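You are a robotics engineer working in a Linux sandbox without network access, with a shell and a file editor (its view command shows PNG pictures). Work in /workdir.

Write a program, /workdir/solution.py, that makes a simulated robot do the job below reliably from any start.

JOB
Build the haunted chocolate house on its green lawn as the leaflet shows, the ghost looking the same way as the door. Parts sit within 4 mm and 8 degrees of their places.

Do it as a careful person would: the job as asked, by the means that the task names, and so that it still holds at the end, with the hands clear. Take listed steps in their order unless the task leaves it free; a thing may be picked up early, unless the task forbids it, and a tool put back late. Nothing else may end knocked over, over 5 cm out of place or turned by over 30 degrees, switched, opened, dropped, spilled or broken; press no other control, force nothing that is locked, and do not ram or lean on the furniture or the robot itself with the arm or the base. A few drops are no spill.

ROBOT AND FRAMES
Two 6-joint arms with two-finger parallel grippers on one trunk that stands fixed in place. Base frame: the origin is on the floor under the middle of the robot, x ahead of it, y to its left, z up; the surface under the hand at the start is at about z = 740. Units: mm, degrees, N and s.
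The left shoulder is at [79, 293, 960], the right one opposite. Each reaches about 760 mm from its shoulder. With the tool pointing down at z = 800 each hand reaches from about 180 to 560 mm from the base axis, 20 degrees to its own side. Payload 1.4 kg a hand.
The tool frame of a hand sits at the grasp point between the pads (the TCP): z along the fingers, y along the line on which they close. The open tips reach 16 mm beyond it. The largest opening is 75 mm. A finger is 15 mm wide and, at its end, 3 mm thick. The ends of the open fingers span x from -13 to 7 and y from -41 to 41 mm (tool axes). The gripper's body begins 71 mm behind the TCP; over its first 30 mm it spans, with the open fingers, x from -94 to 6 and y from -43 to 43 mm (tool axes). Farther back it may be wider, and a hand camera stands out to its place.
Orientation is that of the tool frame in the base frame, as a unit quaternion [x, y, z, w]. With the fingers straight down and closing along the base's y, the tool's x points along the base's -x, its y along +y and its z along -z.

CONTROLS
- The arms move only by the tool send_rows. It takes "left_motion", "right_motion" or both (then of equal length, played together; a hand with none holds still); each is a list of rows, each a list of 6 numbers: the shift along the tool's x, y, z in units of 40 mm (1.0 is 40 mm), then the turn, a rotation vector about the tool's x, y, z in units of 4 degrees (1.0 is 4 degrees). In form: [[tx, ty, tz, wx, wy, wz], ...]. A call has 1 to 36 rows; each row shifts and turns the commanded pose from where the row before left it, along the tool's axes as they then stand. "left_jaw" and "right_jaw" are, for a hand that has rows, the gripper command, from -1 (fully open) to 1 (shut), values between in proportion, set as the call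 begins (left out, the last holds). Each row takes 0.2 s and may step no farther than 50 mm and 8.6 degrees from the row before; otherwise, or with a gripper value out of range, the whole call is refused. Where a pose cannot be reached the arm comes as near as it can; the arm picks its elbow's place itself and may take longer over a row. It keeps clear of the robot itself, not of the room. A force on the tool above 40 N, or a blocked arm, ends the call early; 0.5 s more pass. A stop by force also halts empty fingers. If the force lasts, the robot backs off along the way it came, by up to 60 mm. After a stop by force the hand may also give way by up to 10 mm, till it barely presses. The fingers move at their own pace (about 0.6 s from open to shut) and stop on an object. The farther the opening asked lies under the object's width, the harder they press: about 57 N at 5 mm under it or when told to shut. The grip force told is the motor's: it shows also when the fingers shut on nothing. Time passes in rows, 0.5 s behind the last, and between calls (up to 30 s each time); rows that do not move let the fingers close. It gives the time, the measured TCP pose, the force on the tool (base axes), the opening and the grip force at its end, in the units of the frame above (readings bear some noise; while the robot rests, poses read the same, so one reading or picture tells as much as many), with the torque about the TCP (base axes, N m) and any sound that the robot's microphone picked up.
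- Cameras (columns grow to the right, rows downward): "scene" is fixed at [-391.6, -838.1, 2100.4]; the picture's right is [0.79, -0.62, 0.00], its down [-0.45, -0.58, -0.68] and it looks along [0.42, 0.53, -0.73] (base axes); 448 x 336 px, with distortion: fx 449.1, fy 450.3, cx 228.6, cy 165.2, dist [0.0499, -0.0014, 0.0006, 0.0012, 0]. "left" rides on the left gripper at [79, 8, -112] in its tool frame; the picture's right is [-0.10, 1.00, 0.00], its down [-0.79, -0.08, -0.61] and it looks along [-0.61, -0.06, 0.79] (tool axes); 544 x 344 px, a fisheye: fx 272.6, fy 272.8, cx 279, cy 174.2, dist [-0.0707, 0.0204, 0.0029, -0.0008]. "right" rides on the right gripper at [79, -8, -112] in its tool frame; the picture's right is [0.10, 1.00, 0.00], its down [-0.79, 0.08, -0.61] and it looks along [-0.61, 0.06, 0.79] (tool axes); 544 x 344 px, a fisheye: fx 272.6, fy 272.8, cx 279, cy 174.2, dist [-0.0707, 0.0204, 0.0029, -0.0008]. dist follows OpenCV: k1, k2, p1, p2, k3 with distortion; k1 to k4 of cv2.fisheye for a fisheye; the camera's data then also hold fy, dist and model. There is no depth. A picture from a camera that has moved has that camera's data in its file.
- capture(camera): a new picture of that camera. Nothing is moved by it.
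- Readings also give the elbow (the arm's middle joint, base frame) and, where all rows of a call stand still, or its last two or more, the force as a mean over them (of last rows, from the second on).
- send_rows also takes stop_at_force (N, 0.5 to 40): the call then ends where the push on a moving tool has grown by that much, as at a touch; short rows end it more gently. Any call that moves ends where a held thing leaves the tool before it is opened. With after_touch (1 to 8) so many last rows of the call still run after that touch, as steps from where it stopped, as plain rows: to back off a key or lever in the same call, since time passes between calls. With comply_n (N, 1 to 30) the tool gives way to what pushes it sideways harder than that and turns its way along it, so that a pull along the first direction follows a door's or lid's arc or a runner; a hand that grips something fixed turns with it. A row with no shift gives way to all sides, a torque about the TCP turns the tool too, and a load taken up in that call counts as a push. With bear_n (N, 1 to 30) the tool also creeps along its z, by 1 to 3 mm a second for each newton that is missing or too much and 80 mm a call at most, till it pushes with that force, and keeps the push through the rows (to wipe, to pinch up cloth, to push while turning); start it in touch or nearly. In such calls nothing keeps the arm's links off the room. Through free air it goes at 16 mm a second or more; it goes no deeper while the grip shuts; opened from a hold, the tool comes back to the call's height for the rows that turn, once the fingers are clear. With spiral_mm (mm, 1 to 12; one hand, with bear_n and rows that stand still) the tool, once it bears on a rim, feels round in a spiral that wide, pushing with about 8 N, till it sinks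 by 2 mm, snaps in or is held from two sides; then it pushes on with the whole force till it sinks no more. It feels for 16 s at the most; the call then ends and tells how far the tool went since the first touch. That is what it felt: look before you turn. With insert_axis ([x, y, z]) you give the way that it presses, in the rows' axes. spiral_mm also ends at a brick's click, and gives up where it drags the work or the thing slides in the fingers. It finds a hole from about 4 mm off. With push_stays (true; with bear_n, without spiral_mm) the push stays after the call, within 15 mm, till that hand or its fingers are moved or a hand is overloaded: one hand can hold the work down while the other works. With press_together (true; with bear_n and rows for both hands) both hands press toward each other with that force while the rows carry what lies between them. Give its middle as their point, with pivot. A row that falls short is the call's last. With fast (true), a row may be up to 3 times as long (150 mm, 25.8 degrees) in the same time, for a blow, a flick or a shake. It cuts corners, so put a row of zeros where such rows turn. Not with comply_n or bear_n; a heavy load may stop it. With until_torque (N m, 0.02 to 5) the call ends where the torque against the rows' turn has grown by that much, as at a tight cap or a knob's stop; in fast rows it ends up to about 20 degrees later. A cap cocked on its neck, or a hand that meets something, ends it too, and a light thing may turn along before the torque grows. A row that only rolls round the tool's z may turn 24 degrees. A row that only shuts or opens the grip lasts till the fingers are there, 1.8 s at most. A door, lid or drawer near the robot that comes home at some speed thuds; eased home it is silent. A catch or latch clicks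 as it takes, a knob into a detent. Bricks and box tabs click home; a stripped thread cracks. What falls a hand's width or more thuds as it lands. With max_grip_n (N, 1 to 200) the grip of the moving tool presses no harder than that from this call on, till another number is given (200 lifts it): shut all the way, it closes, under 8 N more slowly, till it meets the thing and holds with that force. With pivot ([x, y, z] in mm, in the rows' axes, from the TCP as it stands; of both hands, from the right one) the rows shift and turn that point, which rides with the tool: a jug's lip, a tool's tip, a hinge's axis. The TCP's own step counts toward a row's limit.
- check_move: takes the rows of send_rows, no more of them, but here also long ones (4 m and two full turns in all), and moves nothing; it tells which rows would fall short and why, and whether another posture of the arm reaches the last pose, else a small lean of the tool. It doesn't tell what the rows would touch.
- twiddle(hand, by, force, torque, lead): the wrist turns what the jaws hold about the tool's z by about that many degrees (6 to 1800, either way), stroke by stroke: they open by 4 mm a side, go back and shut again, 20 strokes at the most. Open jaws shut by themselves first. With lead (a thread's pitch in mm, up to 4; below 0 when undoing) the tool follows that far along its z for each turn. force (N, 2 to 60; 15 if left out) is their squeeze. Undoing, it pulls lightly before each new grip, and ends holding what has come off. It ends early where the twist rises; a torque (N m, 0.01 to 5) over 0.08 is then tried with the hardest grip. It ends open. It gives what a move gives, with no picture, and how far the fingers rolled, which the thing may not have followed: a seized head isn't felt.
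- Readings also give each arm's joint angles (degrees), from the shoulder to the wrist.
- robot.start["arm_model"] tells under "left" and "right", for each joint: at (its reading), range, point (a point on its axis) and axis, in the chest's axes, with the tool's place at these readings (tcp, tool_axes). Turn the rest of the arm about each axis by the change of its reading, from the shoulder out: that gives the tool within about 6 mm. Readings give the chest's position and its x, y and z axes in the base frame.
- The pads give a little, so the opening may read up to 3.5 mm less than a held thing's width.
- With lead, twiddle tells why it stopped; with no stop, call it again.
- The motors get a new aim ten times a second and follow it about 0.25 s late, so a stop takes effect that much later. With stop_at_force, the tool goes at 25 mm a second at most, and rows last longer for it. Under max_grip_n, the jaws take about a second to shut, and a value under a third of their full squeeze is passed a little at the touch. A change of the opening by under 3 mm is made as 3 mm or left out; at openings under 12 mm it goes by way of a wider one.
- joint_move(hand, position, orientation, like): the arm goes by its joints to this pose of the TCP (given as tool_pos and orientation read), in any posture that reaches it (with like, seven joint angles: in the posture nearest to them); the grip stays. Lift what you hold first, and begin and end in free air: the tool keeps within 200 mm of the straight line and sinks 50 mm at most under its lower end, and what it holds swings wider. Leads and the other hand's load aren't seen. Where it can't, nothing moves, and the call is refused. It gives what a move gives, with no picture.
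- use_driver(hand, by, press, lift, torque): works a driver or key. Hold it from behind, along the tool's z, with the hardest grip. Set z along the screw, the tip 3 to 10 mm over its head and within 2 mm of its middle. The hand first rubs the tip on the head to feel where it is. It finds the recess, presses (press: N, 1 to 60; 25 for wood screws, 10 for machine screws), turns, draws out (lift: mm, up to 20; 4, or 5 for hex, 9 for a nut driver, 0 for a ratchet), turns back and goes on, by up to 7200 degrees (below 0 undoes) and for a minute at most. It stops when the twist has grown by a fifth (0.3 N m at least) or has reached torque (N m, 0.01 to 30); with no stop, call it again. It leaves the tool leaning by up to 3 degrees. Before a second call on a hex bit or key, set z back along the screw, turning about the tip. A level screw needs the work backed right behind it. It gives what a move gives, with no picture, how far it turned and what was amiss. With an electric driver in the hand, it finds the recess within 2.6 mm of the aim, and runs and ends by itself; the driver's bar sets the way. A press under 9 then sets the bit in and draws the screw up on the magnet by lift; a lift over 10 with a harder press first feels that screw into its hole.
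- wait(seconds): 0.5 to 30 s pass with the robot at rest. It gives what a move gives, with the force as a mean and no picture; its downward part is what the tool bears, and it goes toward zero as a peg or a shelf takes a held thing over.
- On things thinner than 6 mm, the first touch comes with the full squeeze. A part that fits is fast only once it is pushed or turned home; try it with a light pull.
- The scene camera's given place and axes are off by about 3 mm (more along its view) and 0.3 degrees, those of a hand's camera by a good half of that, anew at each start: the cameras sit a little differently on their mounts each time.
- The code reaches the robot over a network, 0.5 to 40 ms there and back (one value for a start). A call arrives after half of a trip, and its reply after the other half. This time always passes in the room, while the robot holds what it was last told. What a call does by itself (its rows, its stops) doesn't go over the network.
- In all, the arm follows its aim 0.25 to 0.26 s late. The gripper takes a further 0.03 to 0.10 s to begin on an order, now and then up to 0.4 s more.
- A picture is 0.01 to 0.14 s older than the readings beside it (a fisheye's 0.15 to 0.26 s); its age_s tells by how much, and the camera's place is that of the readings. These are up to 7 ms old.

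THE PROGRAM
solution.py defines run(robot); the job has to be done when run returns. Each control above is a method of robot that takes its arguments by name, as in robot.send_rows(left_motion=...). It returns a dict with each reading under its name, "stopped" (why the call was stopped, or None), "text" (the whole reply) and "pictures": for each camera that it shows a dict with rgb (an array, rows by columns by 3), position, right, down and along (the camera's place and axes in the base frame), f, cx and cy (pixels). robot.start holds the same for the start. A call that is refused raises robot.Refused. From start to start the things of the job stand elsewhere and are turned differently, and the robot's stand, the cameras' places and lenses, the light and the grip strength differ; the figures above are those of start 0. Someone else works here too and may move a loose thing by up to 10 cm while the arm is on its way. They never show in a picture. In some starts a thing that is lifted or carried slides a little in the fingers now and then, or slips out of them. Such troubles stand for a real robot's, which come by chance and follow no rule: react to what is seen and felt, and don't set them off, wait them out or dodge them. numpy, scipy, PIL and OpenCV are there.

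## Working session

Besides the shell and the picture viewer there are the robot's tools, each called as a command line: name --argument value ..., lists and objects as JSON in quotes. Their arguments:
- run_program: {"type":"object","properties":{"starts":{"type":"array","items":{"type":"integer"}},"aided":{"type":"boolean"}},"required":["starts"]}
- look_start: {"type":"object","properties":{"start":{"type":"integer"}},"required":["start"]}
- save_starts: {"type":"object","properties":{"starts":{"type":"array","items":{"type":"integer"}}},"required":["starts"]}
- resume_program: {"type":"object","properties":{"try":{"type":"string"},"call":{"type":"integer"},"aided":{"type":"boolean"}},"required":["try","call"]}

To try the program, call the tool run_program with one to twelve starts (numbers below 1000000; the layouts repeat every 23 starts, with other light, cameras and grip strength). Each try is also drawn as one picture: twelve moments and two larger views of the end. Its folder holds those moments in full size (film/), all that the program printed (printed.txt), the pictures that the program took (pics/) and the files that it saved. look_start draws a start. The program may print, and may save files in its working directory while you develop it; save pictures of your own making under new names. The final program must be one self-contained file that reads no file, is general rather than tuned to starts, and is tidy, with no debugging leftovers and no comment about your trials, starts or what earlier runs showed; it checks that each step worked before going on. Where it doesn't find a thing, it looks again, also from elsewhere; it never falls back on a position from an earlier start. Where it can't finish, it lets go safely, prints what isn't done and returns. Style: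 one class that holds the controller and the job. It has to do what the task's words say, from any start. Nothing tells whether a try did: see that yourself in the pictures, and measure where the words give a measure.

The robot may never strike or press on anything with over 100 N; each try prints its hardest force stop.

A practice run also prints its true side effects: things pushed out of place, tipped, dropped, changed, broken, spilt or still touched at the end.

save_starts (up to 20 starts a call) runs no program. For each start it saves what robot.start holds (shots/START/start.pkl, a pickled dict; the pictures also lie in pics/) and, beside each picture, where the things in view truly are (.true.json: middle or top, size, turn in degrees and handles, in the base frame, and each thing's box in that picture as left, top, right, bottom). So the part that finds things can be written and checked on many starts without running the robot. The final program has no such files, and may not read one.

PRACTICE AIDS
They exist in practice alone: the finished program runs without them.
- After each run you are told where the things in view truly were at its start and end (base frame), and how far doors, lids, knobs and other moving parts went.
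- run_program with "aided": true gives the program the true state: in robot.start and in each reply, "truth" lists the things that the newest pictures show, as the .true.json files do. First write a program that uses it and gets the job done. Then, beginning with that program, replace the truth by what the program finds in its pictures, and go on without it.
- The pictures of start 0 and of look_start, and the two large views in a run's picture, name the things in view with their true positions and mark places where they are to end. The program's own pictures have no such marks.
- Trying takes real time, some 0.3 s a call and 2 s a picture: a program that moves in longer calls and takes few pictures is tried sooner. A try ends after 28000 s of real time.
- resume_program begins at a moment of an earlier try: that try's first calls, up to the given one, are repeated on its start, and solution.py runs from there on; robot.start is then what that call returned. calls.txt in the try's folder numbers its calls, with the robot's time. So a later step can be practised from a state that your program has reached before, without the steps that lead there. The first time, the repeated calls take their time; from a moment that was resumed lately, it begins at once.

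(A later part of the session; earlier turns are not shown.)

```bash
cd /workdir && cat src/p2.py
```

```text
# ---------------------------------------------------------------- the job

RACK = (('tombstone', -28, -96), ('tombstone', 28, -96), ('side wall', 0, -48), ('side wall', 0, 0),
        ('door gable', 0, 48), ('moon gable', 0, 96))
LOOSE = ('roof', 'tower', 'spire', 'ghost', 'pumpkin')
TRAYS = ('lawn', 'block')
POINTED = ('spire', 'ghost', 'pumpkin')
ROUND = ('tower', *POINTED)
LEAFLET_AREA = (620, 960), (-200, 480)
SURVEY = ((560, -330, -20), (330, -330, 20), (330, -60, 30), (580, -60, 20),
          (580, 170, -20), (330, 170, -30), (380, 430, 40), (580, 420, -10))

# The leaflet's steps: each part with its place (x, y, z, heading) on the lawn; the spire's is on the tower.
STEPS = (('side wall', (-76, 22, 6, 90)), ('side wall', (26, 22, 6, 90)), ('moon gable', (-25, 63, 6, 0)),
         ('door gable', (-25, -19, 6, 0)), ('roof', (-25, 22, 66, 0)), ('tower', (80, 32, 6, 0)),
         ('spire', (0, 0, 109, 0)), ('tombstone', (-54, -60, 6, 0)), ('tombstone', (-96, -60, 6, 0)),
         ('pumpkin', (28, -56, 6, 0)), ('ghost', (88, -48, 6, 0)))

# What has to come off again before a part can be put right.
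COVERS = {'side wall': 'roof', 'moon gable': 'roof', 'door gable': 'roof', 'tower': 'spire'}

# Half the width and the depth of each tab or peg.
FOOT = {'side wall': (26, 10), 'moon gable': (40, 10), 'door gable': (40, 10), 'tombstone': (13, 10),
        'tower': (20, 10), 'spire': (13.5, 9), 'ghost': (14, 10), 'pumpkin': (11, 10)}

# Grasps: the grasp point, the hand's headings, the width between the pads, the most that they may open beyond it
# and a cost. A tray is pinched by the web between two of its holes, or between a hole and its side.
FACES, EDGES, ALL_ROUND = (0, 180), (90, 270), range(0, 360, 15)
GRASPS = {
    'side wall': [((0, 0, 54), FACES, 8, 24, 0), ((-14, 0, 54), FACES, 8, 24, 0.6), ((14, 0, 54), FACES, 8, 24, 0.6),
                  ((0, 0, 54), EDGES, 72, 3, 4)],
    'moon gable': [((0, 0, 88), FACES, 8, 24, 0)],
    'door gable': [((0, 0, 88), FACES, 8, 24, 0)],
    'tombstone': [((0, 0, 38), FACES, 8, 24, 0), ((0, 0, 47), FACES, 8, 24, 0.7),
                  ((0, 0, 36), EDGES, 30, 24, 0.2)],
    'roof': [((0, 0, 81), EDGES, 19, 24, 0), ((0, 0, 87), FACES, 19, 24, 0.5),
             ((0, 0, 86), (45, 225), 26.5, 24, 1.5), ((0, 0, 86), (135, 315), 26.5, 24, 1.5)],
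    'tower': [((0, 0, 100), ALL_ROUND, 40, 24, 0)],
    'spire': [((0, 0, 22), ALL_ROUND, 46, 24, 0)],
    'ghost': [((0, 0, 33), ALL_ROUND, 31, 24, 0), ((0, 0, 43), ALL_ROUND, 29.5, 24, 1.5)],
    'pumpkin': [((0, 0, 31), ALL_ROUND, 39.5, 24, 0)],
    'block': [((0, -24, 18), FACES, 39, 5, 0)],
    'lawn': [((46, 32, 16), EDGES, 31, 5, 0.3), ((-54, -39.5, 16), FACES, 32, 5, 0.6),
             ((84.3, -11.6, 16), (5.7, 185.7), 49, 17, 0), ((56.5, -52.2, 16), (97.6, 277.6), 39.4, 12, 0.5),
             ((-96, -74.7, 16), FACES, 20.5, 5, 0.8), ((88, -72.7, 16), FACES, 24.6, 14, 0.8),
             ((112.7, -48, 16), EDGES, 24.6, 14, 0.8)],
}
LEANS = range(-72, 73, 8)

# Pinches for a part that has fallen over: the point, the line along which the fingers close and the width there.
GABLE_PINCHES = [((side * x, 0, z), (0, 1, 0), 8) for side in (-1, 1) for x, z in ((42, 24), (38, 66))]
PINCHES = {
    'side wall': [((0, 0, 32), (0, 0, 1), 64), ((-14, 0, 32), (0, 0, 1), 64), ((14, 0, 32), (0, 0, 1), 64),
                  *(((x, 0, z), (0, 1, 0), 8) for x in (-24, 24) for z in (22, 52))],
    'moon gable': GABLE_PINCHES, 'door gable': GABLE_PINCHES,
    'tombstone': [((0, 0, 15), (1, 0, 0), 30), ((0, 0, 24), (1, 0, 0), 30), ((0, 0, 9), (0, 1, 0), 8)],
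    'roof': [((side * x, y, z), (0.67 * side, 0, 0.74), 5) for side in (-1, 1)
             for x, y, z in ((55.5, 0, 11.7), (37, -42, 28.5), (37, 42, 28.5))],
    'tower': [((0, 0, 55), (1, 0, 0), 40), ((0, 0, 35), (1, 0, 0), 40)],
    'spire': [((0, 0, 13), (1, 0, 0), 46)],
    'ghost': [((0, 0, 15), (1, 0, 0), 33), ((0, 0, 26), (1, 0, 0), 30)],
    'pumpkin': [((0, 0, 22), (1, 0, 0), 39.5), ((0, 0, 23), (0.9, 0, 0.44), 38.5), ((0, 0, 23), (0.9, 0, -0.44), 38.5)],
}
# Poses in which a hand may offer a thing to the other one.
MEETINGS = np.tile(np.eye(4), (5000, 1, 1))
MEETINGS[:, :3, :3] = Rotation.random(len(MEETINGS), random_state=0).as_matrix()
MEETINGS[:, :3, 3] = np.random.default_rng(0).uniform((300, -220, 850), (520, 220, 1020), (len(MEETINGS), 3))
# The ways along which a fallen part may be pushed, and the tool's poses about its fingertips meanwhile.
PUSHES = turn(Z, np.arange(0, 360, 15))[:, None, :3, 0] * np.arange(0, 81, 8)[:, None]
PUSHERS = (turn(Z, np.arange(0, 360, 30))[:, None] @ turn(Y, [-45, -22, 0, 22, 45]) @ DOWN @ shift(z=-16)).reshape(-1, 4, 4)
WITHDRAWAL = np.array([shift(z=-z) for z in (0, 10, 22, 38, 58, 85)])
GRIP, DRAG_GRIP = 30.0, 45.0
HOPELESS, AWKWARD, HANDING_ON, DRAG_COST = 40.0, 10.0, 3.0, 2.5
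RISE, DIP, WEB_DEPTH, FREE_AIR, ARMS_APART = 14.0, 5.0, 7.5, 16.0, 14.0
DIP_STEPS = np.c_[np.sin(np.arange(1, 13) * np.pi / 3) * np.linspace(1.2, 2.4, 12), np.linspace(2.5, -4, 12)]
WIGGLE = np.array([(0, 2, 0, 0, 0, 1), (-2, 0, 0, 0, -1, 0), (0, -2, 0, 0, 0, -1), (2, 0, 0, 0, 1, 0), (0, 1, 0, 0, 0, -1),
                   (-1, 0, 0, 0, 1, 0), (0, -1, 0, 0, 0, 1), (1, 0, 0, 0, -1, 0), (0, 0, 0, 0, 0, 0)])
ATTEMPTS = 24
WAY_STEPS = np.array([0, 7, 15, 25, 36, 50, 65, 82, 100, 125])
AROUND = turn(Z, np.arange(0, 360, 30))[:, :3, 0]
BEARINGS = box((-1, 0, 1), (-1, 1), (-1, 0.3, 2))
# How far the shoulder lifts at the start and at the end of a way, and how steeply.
ARCHES = [(0, 0, 1)] + [(*lifts, steepness) for steepness in (1, 3) for lifts in
                        ((10, 10), (22, 10), (10, 22), (22, 22), (36, 22), (22, 36), (36, 36), (55, 55))]
READY, PARKED = np.array([[0.0, 5.0, 85.0, 65.0, 90.0, 0.0], [-55.0, -15.0, 115.0, 80.0, 90.0, 0.0]])
# The shifts (x, y, heading) that a tray may be dragged by, and the cost of a step to a neighbouring one.
MOVES = np.stack(np.mgrid[-280:81:20, -240:241:20, -180:181:10], -1)
SPARSE_MOVES = ~(MOVES % (40, 40, 20)).any(-1) | (np.abs(MOVES) <= (20, 20, 10)).all(-1)
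MOVE_COST = length(np.stack(np.mgrid[-1:2, -1:2, -1:2], -1) * [0.12, 0.12, 0.15])
ROW = np.array([40, 40, 40, 4, 4, 4])

FACE = np.array([(-5.5, -13, 42.4), (5.5, -13, 42.4), (0, -14.7, 32.4)])
FACINGS = np.arange(-180, 180, 1.0)
DRIFT = np.array([1.5, 1.5, 1.5, 0.24, 0.24, 0.24])
JOLT = np.array([4, 4, 4, 1, 1, 1])
# Errors that all of a thing's outline shares: in its pose, in the width of its edges (pixels) and in its size.
OUTLINE_ERROR = np.array([0.12, 0.12, 0.12, 0.1, 0.1, 0.1, 0.3, 0.008])


def spread(*deviations):
    return np.diag(np.square(deviations, dtype=float))


def foot_ends(kind, tool):
    """The two ends of a tab or peg, either of which may go into the hole first, and the lean that lowers it by DIP."""
    half = FOOT[kind][0]
    heading = np.degrees(np.arctan2(-tool[0, 1], tool[1, 1])) if kind in ROUND else 0
    return turn(Z, heading + np.array([0, 180])) @ shift(half), np.degrees(np.arcsin(min(DIP / (2 * half), 0.2)))


def on_table(pose):
    """The nearest pose that stands upright on the table."""
    return shift(*pose[:2, 3], TABLE) @ turn(Z, np.degrees(np.arctan2(pose[1, 0], pose[0, 0])))


def table_grid(area, stride):
    return np.stack(np.meshgrid(np.arange(*area[0], stride), np.arange(*area[1], stride), TABLE), -1).reshape(-1, 3)


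def distinct(thing, scored, apart, count):
    """The best of some scored poses of a thing that differ from each other by this distance."""
    ends = thing.shape.middle + thing.shape.radius * np.array([(0, 0, 1), (0, 0, -1), (thing.kind not in ROUND, 0, 0)])
    chosen = []
    for score, pose in sorted(scored, key=lambda entry: -entry[0]):
        if all(length(apply(pose, ends) - apply(other, ends)).max() > apart for _, other in chosen):
            chosen.append((score, pose))
            if len(chosen) == count:
                break
    return chosen


def list_grasps(kind):
    """All grasps of a thing, with the tool's pose in its frame. On a tray the fingertips reach into its holes."""
    grasps, tip = [], skin(gripper_bodies(0.0)[-1], 2.0)
    tools = turn(Y, LEANS) @ DOWN
    for tool, points in zip(tools, apply(tools, tip)) if kind in TRAYS else ():
        sunk = points[points[:, 2] < points[:, 2].min() + WEB_DEPTH]
        tool[:3, 3] = -(sunk[:, 0].min() + sunk[:, 0].max()) / 2, 0, -sunk[:, 2].max()
    for point, headings, width, spare, cost in GRASPS.get(kind, ()):
        for heading, (lean, tool) in itertools.product(headings, zip(LEANS, tools)):
            grasps.append(Record(point=point, pose=shift(*point) @ turn(Z, heading) @ tool, width=width, spare=spare,
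                                 cost=cost + (lean / 35) ** 2 + (lean / 62) ** 8 + 9 * (kind in TRAYS and lean > 0),
                                 failures=0, pinch=False, sink=0))
    return grasps


class Builder:
    """Finds the parts, moves the arms and builds the house."""

    def __init__(self, robot):
        self.robot = robot
        self.reply = robot.start
        self.frames = []
        self.covariance = np.zeros((0, 0))
        self.arms = {hand: self.add_arm(hand) for hand in SIDE}
        self.watcher, self.resting, self.edge = None, True, 340.0
        self.things = []
        self.lawn, self.block, self.leaflet, self.tips = map(self.add_thing, (*TRAYS, 'leaflet', 'fingertips'))
        for kind, x, y in RACK:
            self.add_thing(kind, self.block, shift(x, y, 8), spread(0.4, 0.4, 0.1, 0.4, 0.1, 0.3))
        for kind in LOOSE:
            self.add_thing(kind)
        self.parts, self.block_home = [], None
        for kind, spot in STEPS:
            part = next(thing for thing in self.things if thing.kind == kind and thing.spot is None)
            part.base, part.spot = self.parts[-1] if kind == 'spire' else self.lawn, spot
            self.parts.append(part)

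    # ------------------------------------------------------------ what is known: a tree of uncertain frames

    def add_frame(self, parent, pose, covariance, **more):
        size = len(self.covariance)
        frame = Record(parent=parent, pose=pose, span=slice(size, size + 6), arm=None)
        vars(frame).update(more)
        self.covariance = np.pad(self.covariance, (0, 6))
        self.covariance[frame.span, frame.span] = covariance
        self.frames.append(frame)
        return frame

    def add_arm(self, hand):
        """An arm with its errors. At the start they leave the tool's place as it is read."""
        tool = self.read_tool(hand)
        arm = Record(hand=hand, command=tool, joints=arm_joints(hand, tool), offsets=np.zeros(6), held=None, grasp=None,
                     gap=self.reply[hand + '_finger_gap'], table=np.array([5.0, 0.26, -0.45], np.float32), parked=False)
        arm.mount = between(tool, self.camera_pose(self.reply['pictures'][hand]))
        arm.mount[:3, 3] = CAMERA_PLACE * [1, SIDE[hand], 1]
        arm.base = self.add_frame(None, np.eye(4), spread(3.5, 3.5, 3, 0.3, 0.7, 0.3))
        arm.chain = self.add_frame(arm.base, np.eye(4), spread(0.6, 1, 0.6, 3.2, 1.8, 1.8), arm=arm)
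        arm.flange = self.add_frame(arm.chain, shift(1, 0, -3), spread(2.5, 2.5, 3.5, 0.4, 0.4, 0.4))
        arm.tool = self.add_frame(arm.flange, np.eye(4), spread(*DRIFT))
        arm.camera = self.add_frame(arm.tool, arm.mount, spread(1.4, 1.4, 1.8, 0.17, 0.17, 0.17))
        pose, rates = self.relative(None, arm.chain)
        change, first = np.eye(len(self.covariance)), arm.base.span.start
        change[first:first + 3, first + 3:] = -pose[:3, :3] @ rates[:3, first + 3:]
        self.covariance = change @ self.covariance @ change.T
        return arm

    def add_thing(self, kind, parent=None, pose=None, covariance=0.0):
        thing = self.add_frame(parent, pose, covariance, kind=kind, number=len(self.things), shape=MODELS[kind],
                               support=0.0, shown=0, missed=False, dropped=None, origin=None, attempts=0, misses=0, halts=0,
                               doubt=1.0, face=np.zeros(len(FACINGS)), grasps=list_grasps(kind), base=None, spot=None)
        self.things.append(thing)
        return thing

    def read_tool(self, hand):
        pose = shift(*self.reply[hand + '_tool_pos'])
        pose[:3, :3] = Rotation.from_quat(self.reply[hand + '_orientation']).as_matrix()
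        return pose

    @staticmethod
    def camera_pose(picture):
        pose = shift(*picture['position'])
        pose[:3, :3] = Rotation.from_matrix(np.array([picture[k] for k in ('right', 'down', 'along')]).T).as_matrix()
        return pose

    def locate(self, frame):
        """A frame's pose in the room, and the small step in the room's axes that each error gives it."""
        if frame is None:
            return np.eye(4), np.zeros((6, len(self.covariance)))
        pose, rates = self.locate(frame.parent)
        if frame.arm:
            arm = frame.arm
            *joints, pose = pose @ np.array(arm_frames(arm.hand, arm.joints + arm.offsets))
            rates[:, frame.span] = np.transpose([adjoint(joint)[:, 3 + axis] for joint, axis in zip(joints, JOINT_AXES)])
            rates[:, frame.span] *= joint_signs(arm.hand)
        else:
            pose = pose @ frame.pose
            rates[:, frame.span] = adjoint(pose)
        return pose, rates

    def place(self, frame):
        if frame is None:
            return np.eye(4)
        own = arm_frames(frame.arm.hand, frame.arm.joints + frame.arm.offsets)[-1] if frame.arm else frame.pose
        return self.place(frame.parent) @ own

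    def relative(self, base, frame):
        """A frame's pose in another, and the small step in its own axes that each error gives it."""
        (base_pose, base_rates), (pose, rates) = self.locate(base), self.locate(frame)
        return between(base_pose, pose), adjoint(np.linalg.inv(pose)) @ (rates - base_rates)

    def known(self, frame):
        return frame is None or (frame.pose is not None and self.known(frame.parent))

    def family(self, thing):
        return [thing] + [member for child in self.things if child.parent is thing for member in self.family(child)]

    def correct(self, errors):
        for frame in self.frames:
            if frame.arm:
                frame.arm.offsets = frame.arm.offsets + errors[frame.span]
            elif frame.pose is not None and errors[frame.span].any():
                frame.pose = frame.pose @ as_pose(errors[frame.span])

    def remember(self):
        return ([(frame.parent, frame.pose) for frame in self.frames], [arm.offsets for arm in self.arms.values()],
                self.covariance.copy())

    def restore(self, memory):
        for frame, (parent, pose) in zip(self.frames, memory[0]):
            frame.parent, frame.pose = parent, pose
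        for arm, offsets in zip(self.arms.values(), memory[1]):
            arm.offsets = offsets
        self.covariance = memory[2].copy()

    def loosen(self, frame, covariance):
        self.covariance[frame.span, frame.span] += covariance

    def renew(self, frame, kept, covariance):
< truncated lines 272-461 >
...re)) - share), share
                    information += rates.T @ weighted @ across @ rates
                    pull += rates.T @ weighted @ misses[own]
                after = np.linalg.solve(np.eye(size) + self.covariance @ information, self.covariance)
                change = after @ (pull + information @ errors) - errors
                for _, own, across, rates, _ in members:
                    left[own] = misses[own] - across @ rates @ change
                left -= (shared @ left).clip(-0.7, 0.7)
            self.correct(change)
            errors = errors + change
        self.covariance = (after + after.T) / 2
        met = (quality > 0.12) & (np.abs(left) < 1.0)
        for thing, own, *_ in members:
            thing.support, thing.shown = met[own].mean(), own.sum()
        view.fits = getattr(view, 'fits', []) + [(line, misses, quality, left)]
        return met.mean()

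    def try_fit(self, view, thing, enough):
        """Fits a thing and all that it carries; keeps the result only if enough of the outline is met."""
        memory = self.remember()
        support = self.fit(view, self.family(thing))
        if support < enough:
            self.restore(memory)
        return support

    def calibrate(self, view):
        """Finds how the camera sits on its hand from the open fingertips in its picture."""
        without_tips = Record(**dict(vars(view), screens=[(dark(gripper_bodies(OPEN, 2.0)[:-2]), view.screens[0][1])]))
        self.reset(self.tips, view.arm.tool, np.eye(4), spread(0.7, 0.2, 0.7, 0.3, 0.3, 0.3))
        self.try_fit(without_tips, self.tips, 0.5)
        self.reset(self.tips, None, None, 0.0)

    def read_face(self, view, ghost):
        """Adds up, for every way that the ghost may look, how dark the places of its eyes and mouth are. Old views fade."""
        pose = between(self.place(view.arm.camera), self.place(ghost))
        spots = apply(turn(Z, FACINGS), FACE)
        outward = unit(spots * [1, 1, 0]) @ pose[:3, :3].T
        seen = apply(pose, spots)
        depth, _, owner = self.cast(view, unit(seen).reshape(-1, 3))
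        facing = -(unit(seen) * outward).sum(-1)
        weight = np.clip(4 * facing - 0.3, 0, 1) * (owner == ghost.number).reshape(facing.shape)
        bright = cv2.GaussianBlur(shades(view.rgb)[..., 0], (0, 0), max(0.5, 350 / length(pose[:3, 3])))
        above, centre, below = (sample(bright, to_pixels(view.lens, apply(pose, spots + [0, 0, z]))) for z in (5.5, 0, -5.5))
        weight *= self.framed(view, to_pixels(view.lens, seen))
        darkness = (weight * (np.clip(np.minimum(above, below) - centre, 0, 0.8) - 0.04)).sum(1)
        ghost.face += ndimage.gaussian_filter1d(darkness, 6, mode='wrap')
        ghost.face *= 4 / max(ghost.face.max(), 4)

    def clues(self, view):
        """For every third pixel of a view: the odds of each colour, and the depth and colour of what is known there."""
        self.follow(view.arm, view.joints)
        pixels = np.stack(np.meshgrid(np.arange(1, view.rgb.shape[1], 3), np.arange(1, view.rgb.shape[0], 3)), -1)
        depth, colour, _ = (values.reshape(pixels.shape[:2])
                            for values in self.cast(view, to_rays(view.lens, pixels.reshape(-1, 2))))
        camera = np.linalg.inv(self.place(view.arm.camera)).astype(np.float32)
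        odds = np.array([cv2.blur(odds, (3, 3)) for odds in view.odds])
        odds[COLOUR['green']] = cv2.dilate(odds[[COLOUR['green'], COLOUR['moss']]].sum(0), np.ones((5, 5)))
        return Record(camera=camera, lens=view.lens, depth=depth, colour=colour, framed=self.framed(view, pixels),
                      odds=odds[:, 1::3, 1::3])

    def stands_shown(self, thing, views):
        """Spots on the table at which an upright thing's colours show in these views, the best first, and their spacing.

        Each spot comes as the thing's poses there, turned about the middle of its colours.
        """
        thing.pose = np.eye(4)
        members = [(member.shape, self.place(member)) for member in self.family(thing)]
        thing.pose, dull = None, ('wood', 'grey', 'cream') if thing is self.block and len(members) > 3 else ('wood',)
        inner = np.vstack([apply(pose, (corners + corners.mean(0)) / 2) for shape, pose in members
                           for corners, colour in shape.pieces[:shape.bodies] if colour not in dull])
        inner = inner[np.linspace(0, len(inner) - 1, 16).astype(int)]
        outer = np.vstack([apply(pose, shape.corners) for shape, pose in members])
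        outer = outer[(outer @ AROUND.T).argmax(0)]
        outer = outer * [1, 1, 0] + [0, 0, inner[:, 2].mean()] + AROUND * (8 + 0.2 * (outer * AROUND).sum(1))[:, None]
        colours = sorted({colour for shape, _ in members for colour in shape.colours} - {COLOUR[name] for name in dull})
        clues = [self.clues(view) for view in views]
        for clue in clues:
            bare = clue.framed & (clue.colour < 0)
            clue.image = np.dstack([clue.odds[colours].sum(0) * bare, bare])
        stride = np.ptp(outer[:, :2], axis=0).min() * (0.22 if thing.kind in ROUND else 0.12)
        grid, found, best = table_grid(LEAFLET_AREA if thing is self.leaflet else WORK_AREA, stride), [], []
        centred = shift(y=-inner[:, 1].mean() * (thing is self.block))
        for yaw in self.yaws(thing, 30):
            points = (grid[:, None] + apply(turn(Z, yaw) @ centred, np.vstack([inner, outer]))).astype(np.float32)
            total = sum(sample(clue.image, (to_pixels(clue.lens, apply(clue.camera, points)) - 1) / 3) for clue in clues)
            within, without = total[:, :len(inner)].sum(1), total[:, len(inner):].sum(1)
            score = within[:, 0] / (within[:, 1] + 0.3 * len(inner)) - without[:, 0] / (without[:, 1] + 1)
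            found += [(score[k], grid[k], yaw) for k in np.argsort(-score)[:40]]
        for score, spot, yaw in sorted(found, key=lambda entry: -entry[0]):
            if score > 0.08 and all(length(spot - other) > 3 * stride for other, _ in best):
                best.append((spot, yaw))
        yaws = self.yaws(thing, 15)
        return [shift(*spot) @ turn(Z, np.roll(yaws, -np.searchsorted(yaws, yaw))) @ centred for spot, yaw in best[:5]], stride

    def yaws(self, thing, step):
        if thing is self.leaflet:
            return np.arange(-120, -59, step)
        return np.arange(0, 1 if thing.kind in ROUND else 180 if thing.kind == 'roof' else 360, step)

    def suppose(self, thing, stand, stride):
        """Stands a thing on the table in the mind, about a stride from where it may be."""
        self.reset(thing, None, stand, spread(stride, stride, 0.3, 0.1, 0.1, 0 if thing.kind in ROUND else 7))

    def facing(self, thing, views):
        """The views that should show a thing, the best first."""
        sizes = []
        for view in views:
            self.follow(view.arm, view.joints)
            sizes.append(len(self.outline(view, self.family(thing)).owner))
        return [views[k] for k in np.argsort(sizes)[::-1] if sizes[k] >= 12]

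    def confirm(self, thing, views):
        """Fits a thing in each of these views. Returns the share of its outline that was met."""
        met = shown = 0
        for view in views:
            self.follow(view.arm, view.joints)
            support = self.try_fit(view, thing, 0.55)
            count = sum(member.shown for member in self.family(thing))
            met, shown = met + support * count, shown + count
        return met / (shown + 8)

    def settle_on(self, thing, memory):
        """Ends a search with what it has found. Returns whether the thing is known."""
        self.restore(memory)
        self.take_readings(self.reply)
        thing.face, thing.missed = np.zeros(len(FACINGS)), False
        return thing.pose is not None

    def seek(self, thing, views):
        """Finds a thing that stands on the table in these views. It stays unknown unless its outline is met well."""
        thing.parent = None
        stands, stride = self.stands_shown(thing, views)
        blank = self.remember()
        best = 0.6 if thing.kind in TRAYS else 0.5, blank
        for poses in stands:
            self.suppose(thing, poses[0], stride)
            ranked, matches = self.facing(thing, views), []
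            for pose in poses if ranked else ():
                self.follow(ranked[0].arm, ranked[0].joints)
                self.suppose(thing, pose, stride)
                line = self.outline(ranked[0], self.family(thing), spacing=7.0)
                if len(line.owner) >= 6:
                    errors, match = self.align(ranked[0], line)
                    matches.append((match, thing.pose @ as_pose(errors[thing.span] * [1, 1, 0, 0, 0, 1])))
            for _, pose in sorted(matches, key=lambda entry: -entry[0])[:3]:
                self.suppose(thing, pose, stride)
                best = max(best, (self.confirm(thing, ranked[:5]), self.remember()), key=lambda entry: entry[0])
                self.restore(blank)
            self.restore(blank)
            if best[0] > 0.7:
                break
        return self.settle_on(thing, best[1])

    @staticmethod
    def colour_match(thing, clues, poses):
        """How much of what is not yet explained in some views a part would explain at these poses; about 1 at best."""
        (points, normals, colours), scores = surface(thing.kind), 0
        for clue in clues:
            local = clue.camera @ poses.astype(np.float32)
            seen = apply(local, points)
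            depth = length(seen)
            area = -np.einsum('npk,npk->np', normals @ local[:, :3, :3].swapaxes(1, 2), seen) / depth ** 3
            column, row = np.moveaxis((to_pixels(clue.lens, seen) / 3).astype(int), -1, 0)
            row, column = row.clip(0, len(clue.depth) - 1), column.clip(0, len(clue.depth[0]) - 1)
            odds = clue.odds[colours, row, column]
            gains = odds * (clue.colour[row, column] != colours) - 0.4 * (1 - odds)
            scores += (gains * area.clip(0) * clue.framed[row, column] * (depth < clue.depth[row, column] + 4)).mean(1)
        return scores * 4e5 / len(clues)

    def lies_shown(self, thing, clues):
        """Poses of any kind at which a part's colours show best, with their scores; by random search."""
        middle, radius, random = thing.shape.middle, thing.shape.radius, np.random.default_rng(thing.attempts)

        def rated(middles, attitudes):
            """The poses, none of them sunk into the table, and their scores. Nothing stands on its tip."""
            poses = np.tile(np.eye(4), (len(middles), 1, 1))
            poses[:, :3, :3], poses[:, :3, 3] = attitudes, middles - attitudes @ middle
            height = apply(poses, thing.shape.corners)[..., 2].min(1) - TABLE
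            poses[:, 2, 3] -= height.clip(max=0)
            steady = (poses[:, 2, 2] > -0.9) | (thing.kind not in POINTED)
            return poses, self.colour_match(thing, clues, poses) * (1 - height.clip(0) / 400) * steady

        grid = table_grid(((self.edge, WORK_AREA[0][1]), WORK_AREA[1]), 8)[:, None] + np.outer([8, 25, 50, 90], [0, 0, 1])
        glow, found = 0, []
        for clue in clues:
            news = sum(clue.odds[colour] * (clue.colour != colour) for colour in set(surface(thing.kind)[2])) * clue.framed
            news = cv2.blur(news, (int(radius / 5),) * 2)
            glow += np.sqrt(sample(news, to_pixels(clue.lens, apply(clue.camera, grid)) / 3).clip(0))
        for _ in range(3):
            spot = grid.reshape(-1, 3)[glow.argmax()]
            glow[length((grid - spot)[..., :2]) < 1.5 * radius] = 0
            rests = turn(Z, random.uniform(0, 360, 2000)) @ turn(X, random.choice([0, 90, 90, -90], 2000))
            attitudes = np.vstack([rests, MEETINGS[:2000]])[:, :3, :3]
            poses, scores = rated(spot + random.normal(size=(len(attitudes), 3)) * (3 + radius / 6), attitudes)
            found += zip(scores, poses)
        seeds = np.array([pose for _, pose in distinct(thing, found, 0.6 * radius, 30)])
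        for stride in np.geomspace(0.2, 0.015, 20):
            steps = random.normal(size=(len(seeds), 50, 6)) * stride * (np.arange(50) > 0)[:, None]
            turns = Rotation.from_rotvec(1.3 * steps[..., 3:].reshape(-1, 3)).as_matrix()
            poses, scores = rated((apply(seeds, middle[None]) + 0.7 * radius * steps[..., :3]).reshape(-1, 3),
                                  turns @ seeds[:, :3, :3].repeat(50, 0))
            chosen = scores.reshape(-1, 50).argmax(1) + 50 * np.arange(len(seeds))
            seeds = poses[chosen]
        return distinct(thing, zip(scores[chosen], seeds), 0.4 * radius, 8)

    def seek_fallen(self, thing, views):
        """Finds a part in these views, however it lies. It stays unknown unless two views show its outline well."""
        clues, about = {id(view): self.clues(view) for view in views}, adjoint(shift(*thing.shape.middle))
        guesses, blank = self.lies_shown(thing, clues.values()), self.remember()
        best, doubt = (0.0, blank), about @ spread(3, 3, 3, 8, 8, 8 * (thing.kind not in ROUND)) @ about.T
        for _, pose in guesses:
            self.reset(thing, None, pose, doubt)
            ranked, supports, merit = self.facing(thing, views), [], 1.0
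            for view in ranked if len(ranked) >= 2 and self.confirm(thing, ranked) > 0.4 else ():
                supports.append(self.confirm(thing, [view]))
                clues[id(view)].camera = np.linalg.inv(self.place(view.arm.camera)).astype(np.float32)
                merit += self.colour_match(thing, [clues[id(view)]], thing.pose[None])[0] / max(guesses[0][0], 0.1)
                merit += (supports[-1] - 0.4) * thing.shown / thing.shape.radius
            if sum(support > 0.5 for support in supports) >= 2:
                self.loosen(thing, doubt / 9)
                best = max(best, (merit, self.remember()), key=lambda entry: entry[0])
            self.restore(blank)
        return self.settle_on(thing, best[1])

    def find_edge(self, views):
        """Finds where the table begins: before that the pictures show something else, or nothing."""
        xs = np.arange(WORK_AREA[0][0], 400, 3.0)
        grid = np.stack(np.meshgrid(xs, np.arange(-400, 501, 10.0), TABLE), -1)[:, :, 0]
        votes = np.full(grid.shape[:2], -0.02)
        for view in views:
            self.follow(view.arm, view.joints)
            rays = unit(apply(np.linalg.inv(self.place(view.arm.camera)), grid))
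            pixels = to_pixels(view.lens, rays)
            bare = self.framed(view, pixels) & (self.cast(view, rays.reshape(-1, 3))[1] < 0).reshape(votes.shape)
            votes += bare * (sample(view.odds[COLOUR['table']], pixels) - 0.3)
        self.take_readings(self.reply)
        feet = [apply(thing.pose, thing.shape.corners)[:, 0].min() for thing in self.things
                if thing.parent is None and thing.pose is not None]
        self.edge = min(xs[np.cumsum(votes.sum(0)).argmin()] + 3, *feet)
```

```bash
cd /workdir && sed -n 270,463p src/p2.py
```

```text
    def renew(self, frame, kept, covariance):
        """Keeps a part of a frame's error, given as a matrix, and adds a new one."""
        self.covariance[frame.span] = kept @ self.covariance[frame.span]
        self.covariance[:, frame.span] = self.covariance[:, frame.span] @ kept.T
        self.loosen(frame, covariance)

    def reset(self, frame, parent, pose, covariance):
        frame.parent, frame.pose = parent, pose
        self.renew(frame, np.zeros((6, 6)), covariance)

    def hand_over(self, thing, parent):
        """Makes a thing move with another frame from now on."""
        thing.pose, rates = self.relative(parent, thing)
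        thing.parent = parent
        change = np.eye(len(self.covariance))
        change[thing.span] = rates
        self.covariance = change @ self.covariance @ change.T

    def follow(self, arm, joints):
        """Takes new joint readings. The part of the arm's error that holds for one posture fades as the arm moves.

        Even a short move takes up the play of the joints that bear no weight.
        """
        moved, arm.joints = length(joints - arm.joints), joints
        swing, *_, tool = arm_frames(arm.hand, joints)
        aside, play = np.r_[swing[:3, 1] @ tool[:3, :3], 0, 0, 0], 0.3 * (1 - np.exp(-moved))
        kept = np.exp(-moved / 60) * (np.eye(6) - play * (np.outer(aside, aside) + np.diag([0, 0, 0, 1, 1, 1])))
        arm.tool.pose = as_pose(kept @ as_step(arm.tool.pose))
        self.renew(arm.tool, kept, spread(*DRIFT) - kept @ spread(*DRIFT) @ kept)

    def take_readings(self, reply):
        self.reply = reply
        for arm in self.arms.values():
            arm.gap = reply[arm.hand + '_finger_gap']
            self.follow(arm, arm_joints(arm.hand, self.read_tool(arm.hand)))

    def body(self, arm, joints):
        """An arm in a posture, as models with their poses."""
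        frames = arm.base.pose @ np.array(arm_frames(arm.hand, joints + arm.offsets))
        frames[-1] = self.tool_at(arm, joints)
        return [(shape, frames[k]) for k, shape in LINKS.items()] + [(gripper(round(arm.gap)), frames[-1])]

    # ------------------------------------------------------------ seeing

    def make_view(self, arm, picture):
        """A picture with the odds of each colour, and the parts of the robot that may hide something in it."""
        other, camera = self.arms[OTHER[arm.hand]], self.place(arm.camera)
        screens = [(gripper(round(arm.gap)), self.place(arm.tool)), (ROBOT_TRUNK, np.eye(4)), *self.body(other, other.joints)]
        rgb = picture['rgb'].astype(np.float32)
        view = Record(arm=arm, joints=arm.joints, lens=picture, rgb=rgb,
                      screens=[(shape, between(camera, pose)) for shape, pose in screens])
        shade = shades(cv2.GaussianBlur(rgb, (0, 0), 0.8))
        view.table = self.table_shade(view, shade)
        shade -= view.table
        odds = np.stack([likeness(shade, colour) ** 7 / COLOUR_VOLUME[colour] for colour in COLOUR.values()])
        view.odds = odds / (odds.sum(0) + 2.0)
        return view

    def table_shade(self, view, shade):
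        """The commonest light wooden shade where the table should show; it gives the picture's exposure and cast."""
        height, width = shade.shape[:2]
        pixels = np.stack(np.meshgrid(np.arange(4, width, 8), np.arange(4, height, 8)), -1).reshape(-1, 2)
        rays, camera = to_rays(view.lens, pixels), self.place(view.arm.camera)
        heading = rays @ camera[:3, :3].T
        spots = camera[:3, 3] + heading * ((TABLE - camera[2, 3]) / np.minimum(heading[:, 2], -0.01))[:, None]
        values = shade[pixels[:, 1], pixels[:, 0]]
        bare = ((spots[:, 0] > self.edge + 10) & (spots[:, 0] < 720) & (np.abs(spots[:, 1]) < 600) & (rays[:, 2] > 0.55)
                & np.isinf(self.cast(view, rays)[0]) & (values[:, 1] > 0.05) & (values[:, 2] < -0.25) & (values[:, 0] > 4.3))
        if bare.sum() >= 20:
            values = values[bare]
            alike = length((values[:, None, 1:] - values[:, 1:]) / (0.03, 0.05)) < 1
            values = values[alike[alike.sum(1).argmax()]]
            view.arm.table = np.r_[np.percentile(values[:, 0], 70), values[:, 1:].mean(0)].astype(np.float32)
        return view.arm.table

    def cast(self, view, rays):
        """The depth, the colour and the number of the thing that each ray meets first (-1: none, or the robot)."""
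        camera = self.place(view.arm.camera)
        depth = np.min([first_hits(shape, pose, rays)[0] for shape, pose in view.screens], 0)
        colour, owner = np.where(np.isinf(depth), -1, COLOUR['black']), np.full(len(rays), -1)
        for number, thing in enumerate(self.things):
            if self.known(thing):
                reach, piece = first_hits(thing.shape, between(camera, self.place(thing)), rays)
                nearer = reach < depth
                depth[nearer], colour[nearer], owner[nearer] = reach[nearer], thing.shape.colours[piece[nearer]], number
        return depth, colour, owner

    @staticmethod
    def framed(view, pixels):
        inside = ((pixels > 5) & (pixels < np.array(view.rgb.shape[1::-1]) - 6)).all(-1)
        return inside & (length(pixels - (view.lens['cx'], view.lens['cy'])) < 268)

    def outline(self, view, things, spacing=4.0):
        """The points where the picture should show a border between two colours on these things."""
        camera, parts = self.place(view.arm.camera), []
        for thing in things:
            pose = between(camera, self.place(thing))
            points, pixels, normals, piece, crease = contour(thing.shape, pose, view.lens, spacing / (1 + 0.6 * self.in_hand(thing)))
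            wall = ((pixels - to_pixels(view.lens, apply(pose, points - [0, 0, 10]))) * normals).sum(1)
            inner = np.where((thing.kind == 'tower') & at_tower_windows(points), COLOUR['wood'], thing.shape.colours[piece])
            parts.append((np.full(len(points), thing.number), points, pixels, normals, crease, wall, inner,
                          length(apply(pose, points))))
        owner, points, pixels, normals, crease, wall, inner, depth = map(np.concatenate, zip(*parts))
        framed = self.framed(view, pixels) & (inner != COLOUR['wood'])
        framed &= (owner != self.lawn.number) | (points[:, 2] > 1)  # the side of the lawn's plate mirrors the table
        framed &= (inner != COLOUR['hole']) | (wall < 0.3) | (wall > 2.5)  # a sliver of a hole's wall blurs its rim
        line = Record(owner=owner, crease=crease, points=points, pixels=pixels, normals=normals, inner=inner, depth=depth)
        line = self.select(line, framed)
        probes = line.pixels + np.array([-2.0, 0.7, 2.5])[:, None, None] * line.normals
        depth, colour, owner = (values.reshape(3, -1) for values in self.cast(view, to_rays(view.lens, probes.reshape(-1, 2))))
        line.outer = np.where(colour[2] == COLOUR['wood'], -1, colour[2])
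        own = (owner[0] == line.owner) & (colour[0] == line.inner)
        free = ((colour[1:] != line.inner) & ((depth[1:] > line.depth - 3) | (owner[1:] == line.owner))).all(0)
        free = np.where(line.crease, (owner[2] == line.owner) & (np.abs(depth[1] - line.depth) < 3), free)
        alike = (line.inner == COLOUR['grey']) & (line.outer == COLOUR['hole'])
        return self.select(line, own & free & ~alike & (colour[1] == colour[2]) & (colour[2] != COLOUR['black']))

    @staticmethod
    def select(line, chosen):
        return Record(**{name: values[chosen] for name, values in vars(line).items()})

    def members(self, view, line):
        """For each thing on an outline: the thing, its points' places in the outline, its pose and its error rates."""
        for number in np.unique(line.owner):
            thing = self.things[number]
            yield (thing, line.owner == number, *self.relative(view.arm.camera, thing))

    def align(self, view, line):
        """Searches the likely errors, the most telling first, for those that lay an outline on its colours.

        Returns them with the match (up to 1).
        """
        line = self.select(line, np.unique(np.linspace(0, len(line.owner) - 1, 120).astype(int)))
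        rates = np.zeros((len(line.owner), 2, len(self.covariance)))
        for _, own, pose, errors in self.members(view, line):
            rates[own] = pixel_rates(view.lens, pose, line.points[own]) @ errors
        across = (rates * line.normals[..., None]).sum(1)
        sizes, shapes = np.linalg.eigh(across @ self.covariance @ across.T)
        sizes, shapes = np.sqrt(np.maximum(sizes[:-7:-1], 1e-9)), shapes[:, :-7:-1]
        modes = self.covariance @ across.T @ shapes / sizes
        moves, sizes = rates @ modes, sizes / np.sqrt(len(shapes))
        hollow = line.inner == COLOUR['hole']
        colour, normals = np.where(hollow, line.outer, line.inner), np.where(hollow[:, None], -line.normals, line.normals)
        height, width = view.rgb.shape[:2]

        def match(amounts, apart):
            pixels = line.pixels + np.einsum('pak,nk->npa', moves, amounts)
            total = 0
            for offset in (-apart, -apart / 2, apart / 2, apart):
                column, row = np.moveaxis(np.rint(pixels + offset * normals).astype(int), -1, 0)
                total = total - np.sign(offset) * view.odds[colour, row.clip(0, height - 1), column.clip(0, width - 1)]
            return total.mean(1) / 2 - 0.006 * (amounts ** 2).sum(1)

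        amounts = np.zeros(len(sizes))
        rough = float(np.clip(1.5 * sizes[2], 3, 10))
        for pair, apart, span in (([0, 1], rough, 3.3), ([2, 3], rough, 3.0), ([0, 1], 4, 1.0), ([4, 5], 3, 3.0),
                                  ([2, 3], 3, 1.0), ([0, 1], 3, 0.3)):
            counts = np.minimum(span * sizes[pair] / (apart / 3), 22).astype(int)
            trials = np.tile(amounts, ((2 * counts + 1).prod(), 1))
            trials[:, pair] += list(itertools.product(*(np.linspace(-span, span, 2 * n + 1) * (n > 0) for n in counts)))
            amounts = trials[match(trials, apart).argmax()]
        return modes @ amounts, match(amounts[None], 3)[0]

    def fit(self, view, things, by_colour=True):
        """Updates everything with the edges of these things. Returns the share of their outline that was met."""
        for thing in things:
            thing.support, thing.shown = 0.0, 0
        line = self.outline(view, things)
        if len(line.owner) < 10:
            return 0.0
        size = len(self.covariance)
        errors = self.align(view, line)[0] if by_colour else np.zeros(size)
        self.correct(errors)
        for reach in (6, 3, 2):
            line = self.outline(view, things)
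            if len(line.owner) < 10:
                return 0.0
            misses, quality = find_edges(view, line.pixels, line.normals, line.inner, line.outer, reach)
            members = []
            for thing, own, pose, rates in self.members(view, line):
                across = (pixel_rates(view.lens, pose, line.points[own]) * line.normals[own, :, None]).sum(1)
                nearer = across[:, :3] @ (np.linalg.inv(pose)[:3, 3] - thing.shape.middle) * (thing.kind not in TRAYS)
                members.append((thing, own, across, rates, np.c_[across, np.ones(len(across)), nearer] * OUTLINE_ERROR))
            left, change = misses.copy(), np.zeros(size)
            for tolerance in (reach / 2, reach / 3, reach / 5):
                weights = np.where(quality > 0.08, quality, 0) / (1 + (left / tolerance) ** 2) ** 2 / 0.35 ** 2
                information, pull, shared = np.zeros((size, size)), np.zeros(size), np.zeros((len(left), len(left)))
                for _, own, across, rates, biases in members:
                    common = biases.T * weights[own]
                    share = biases @ np.linalg.solve(np.eye(len(common)) + common @ biases, common)
                    weighted, shared[np.ix_(own, own)] = across.T * weights[own] @ (np.eye(len(share)) - share), share
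                    information += rates.T @ weighted @ across @ rates
                    pull += rates.T @ weighted @ misses[own]
```

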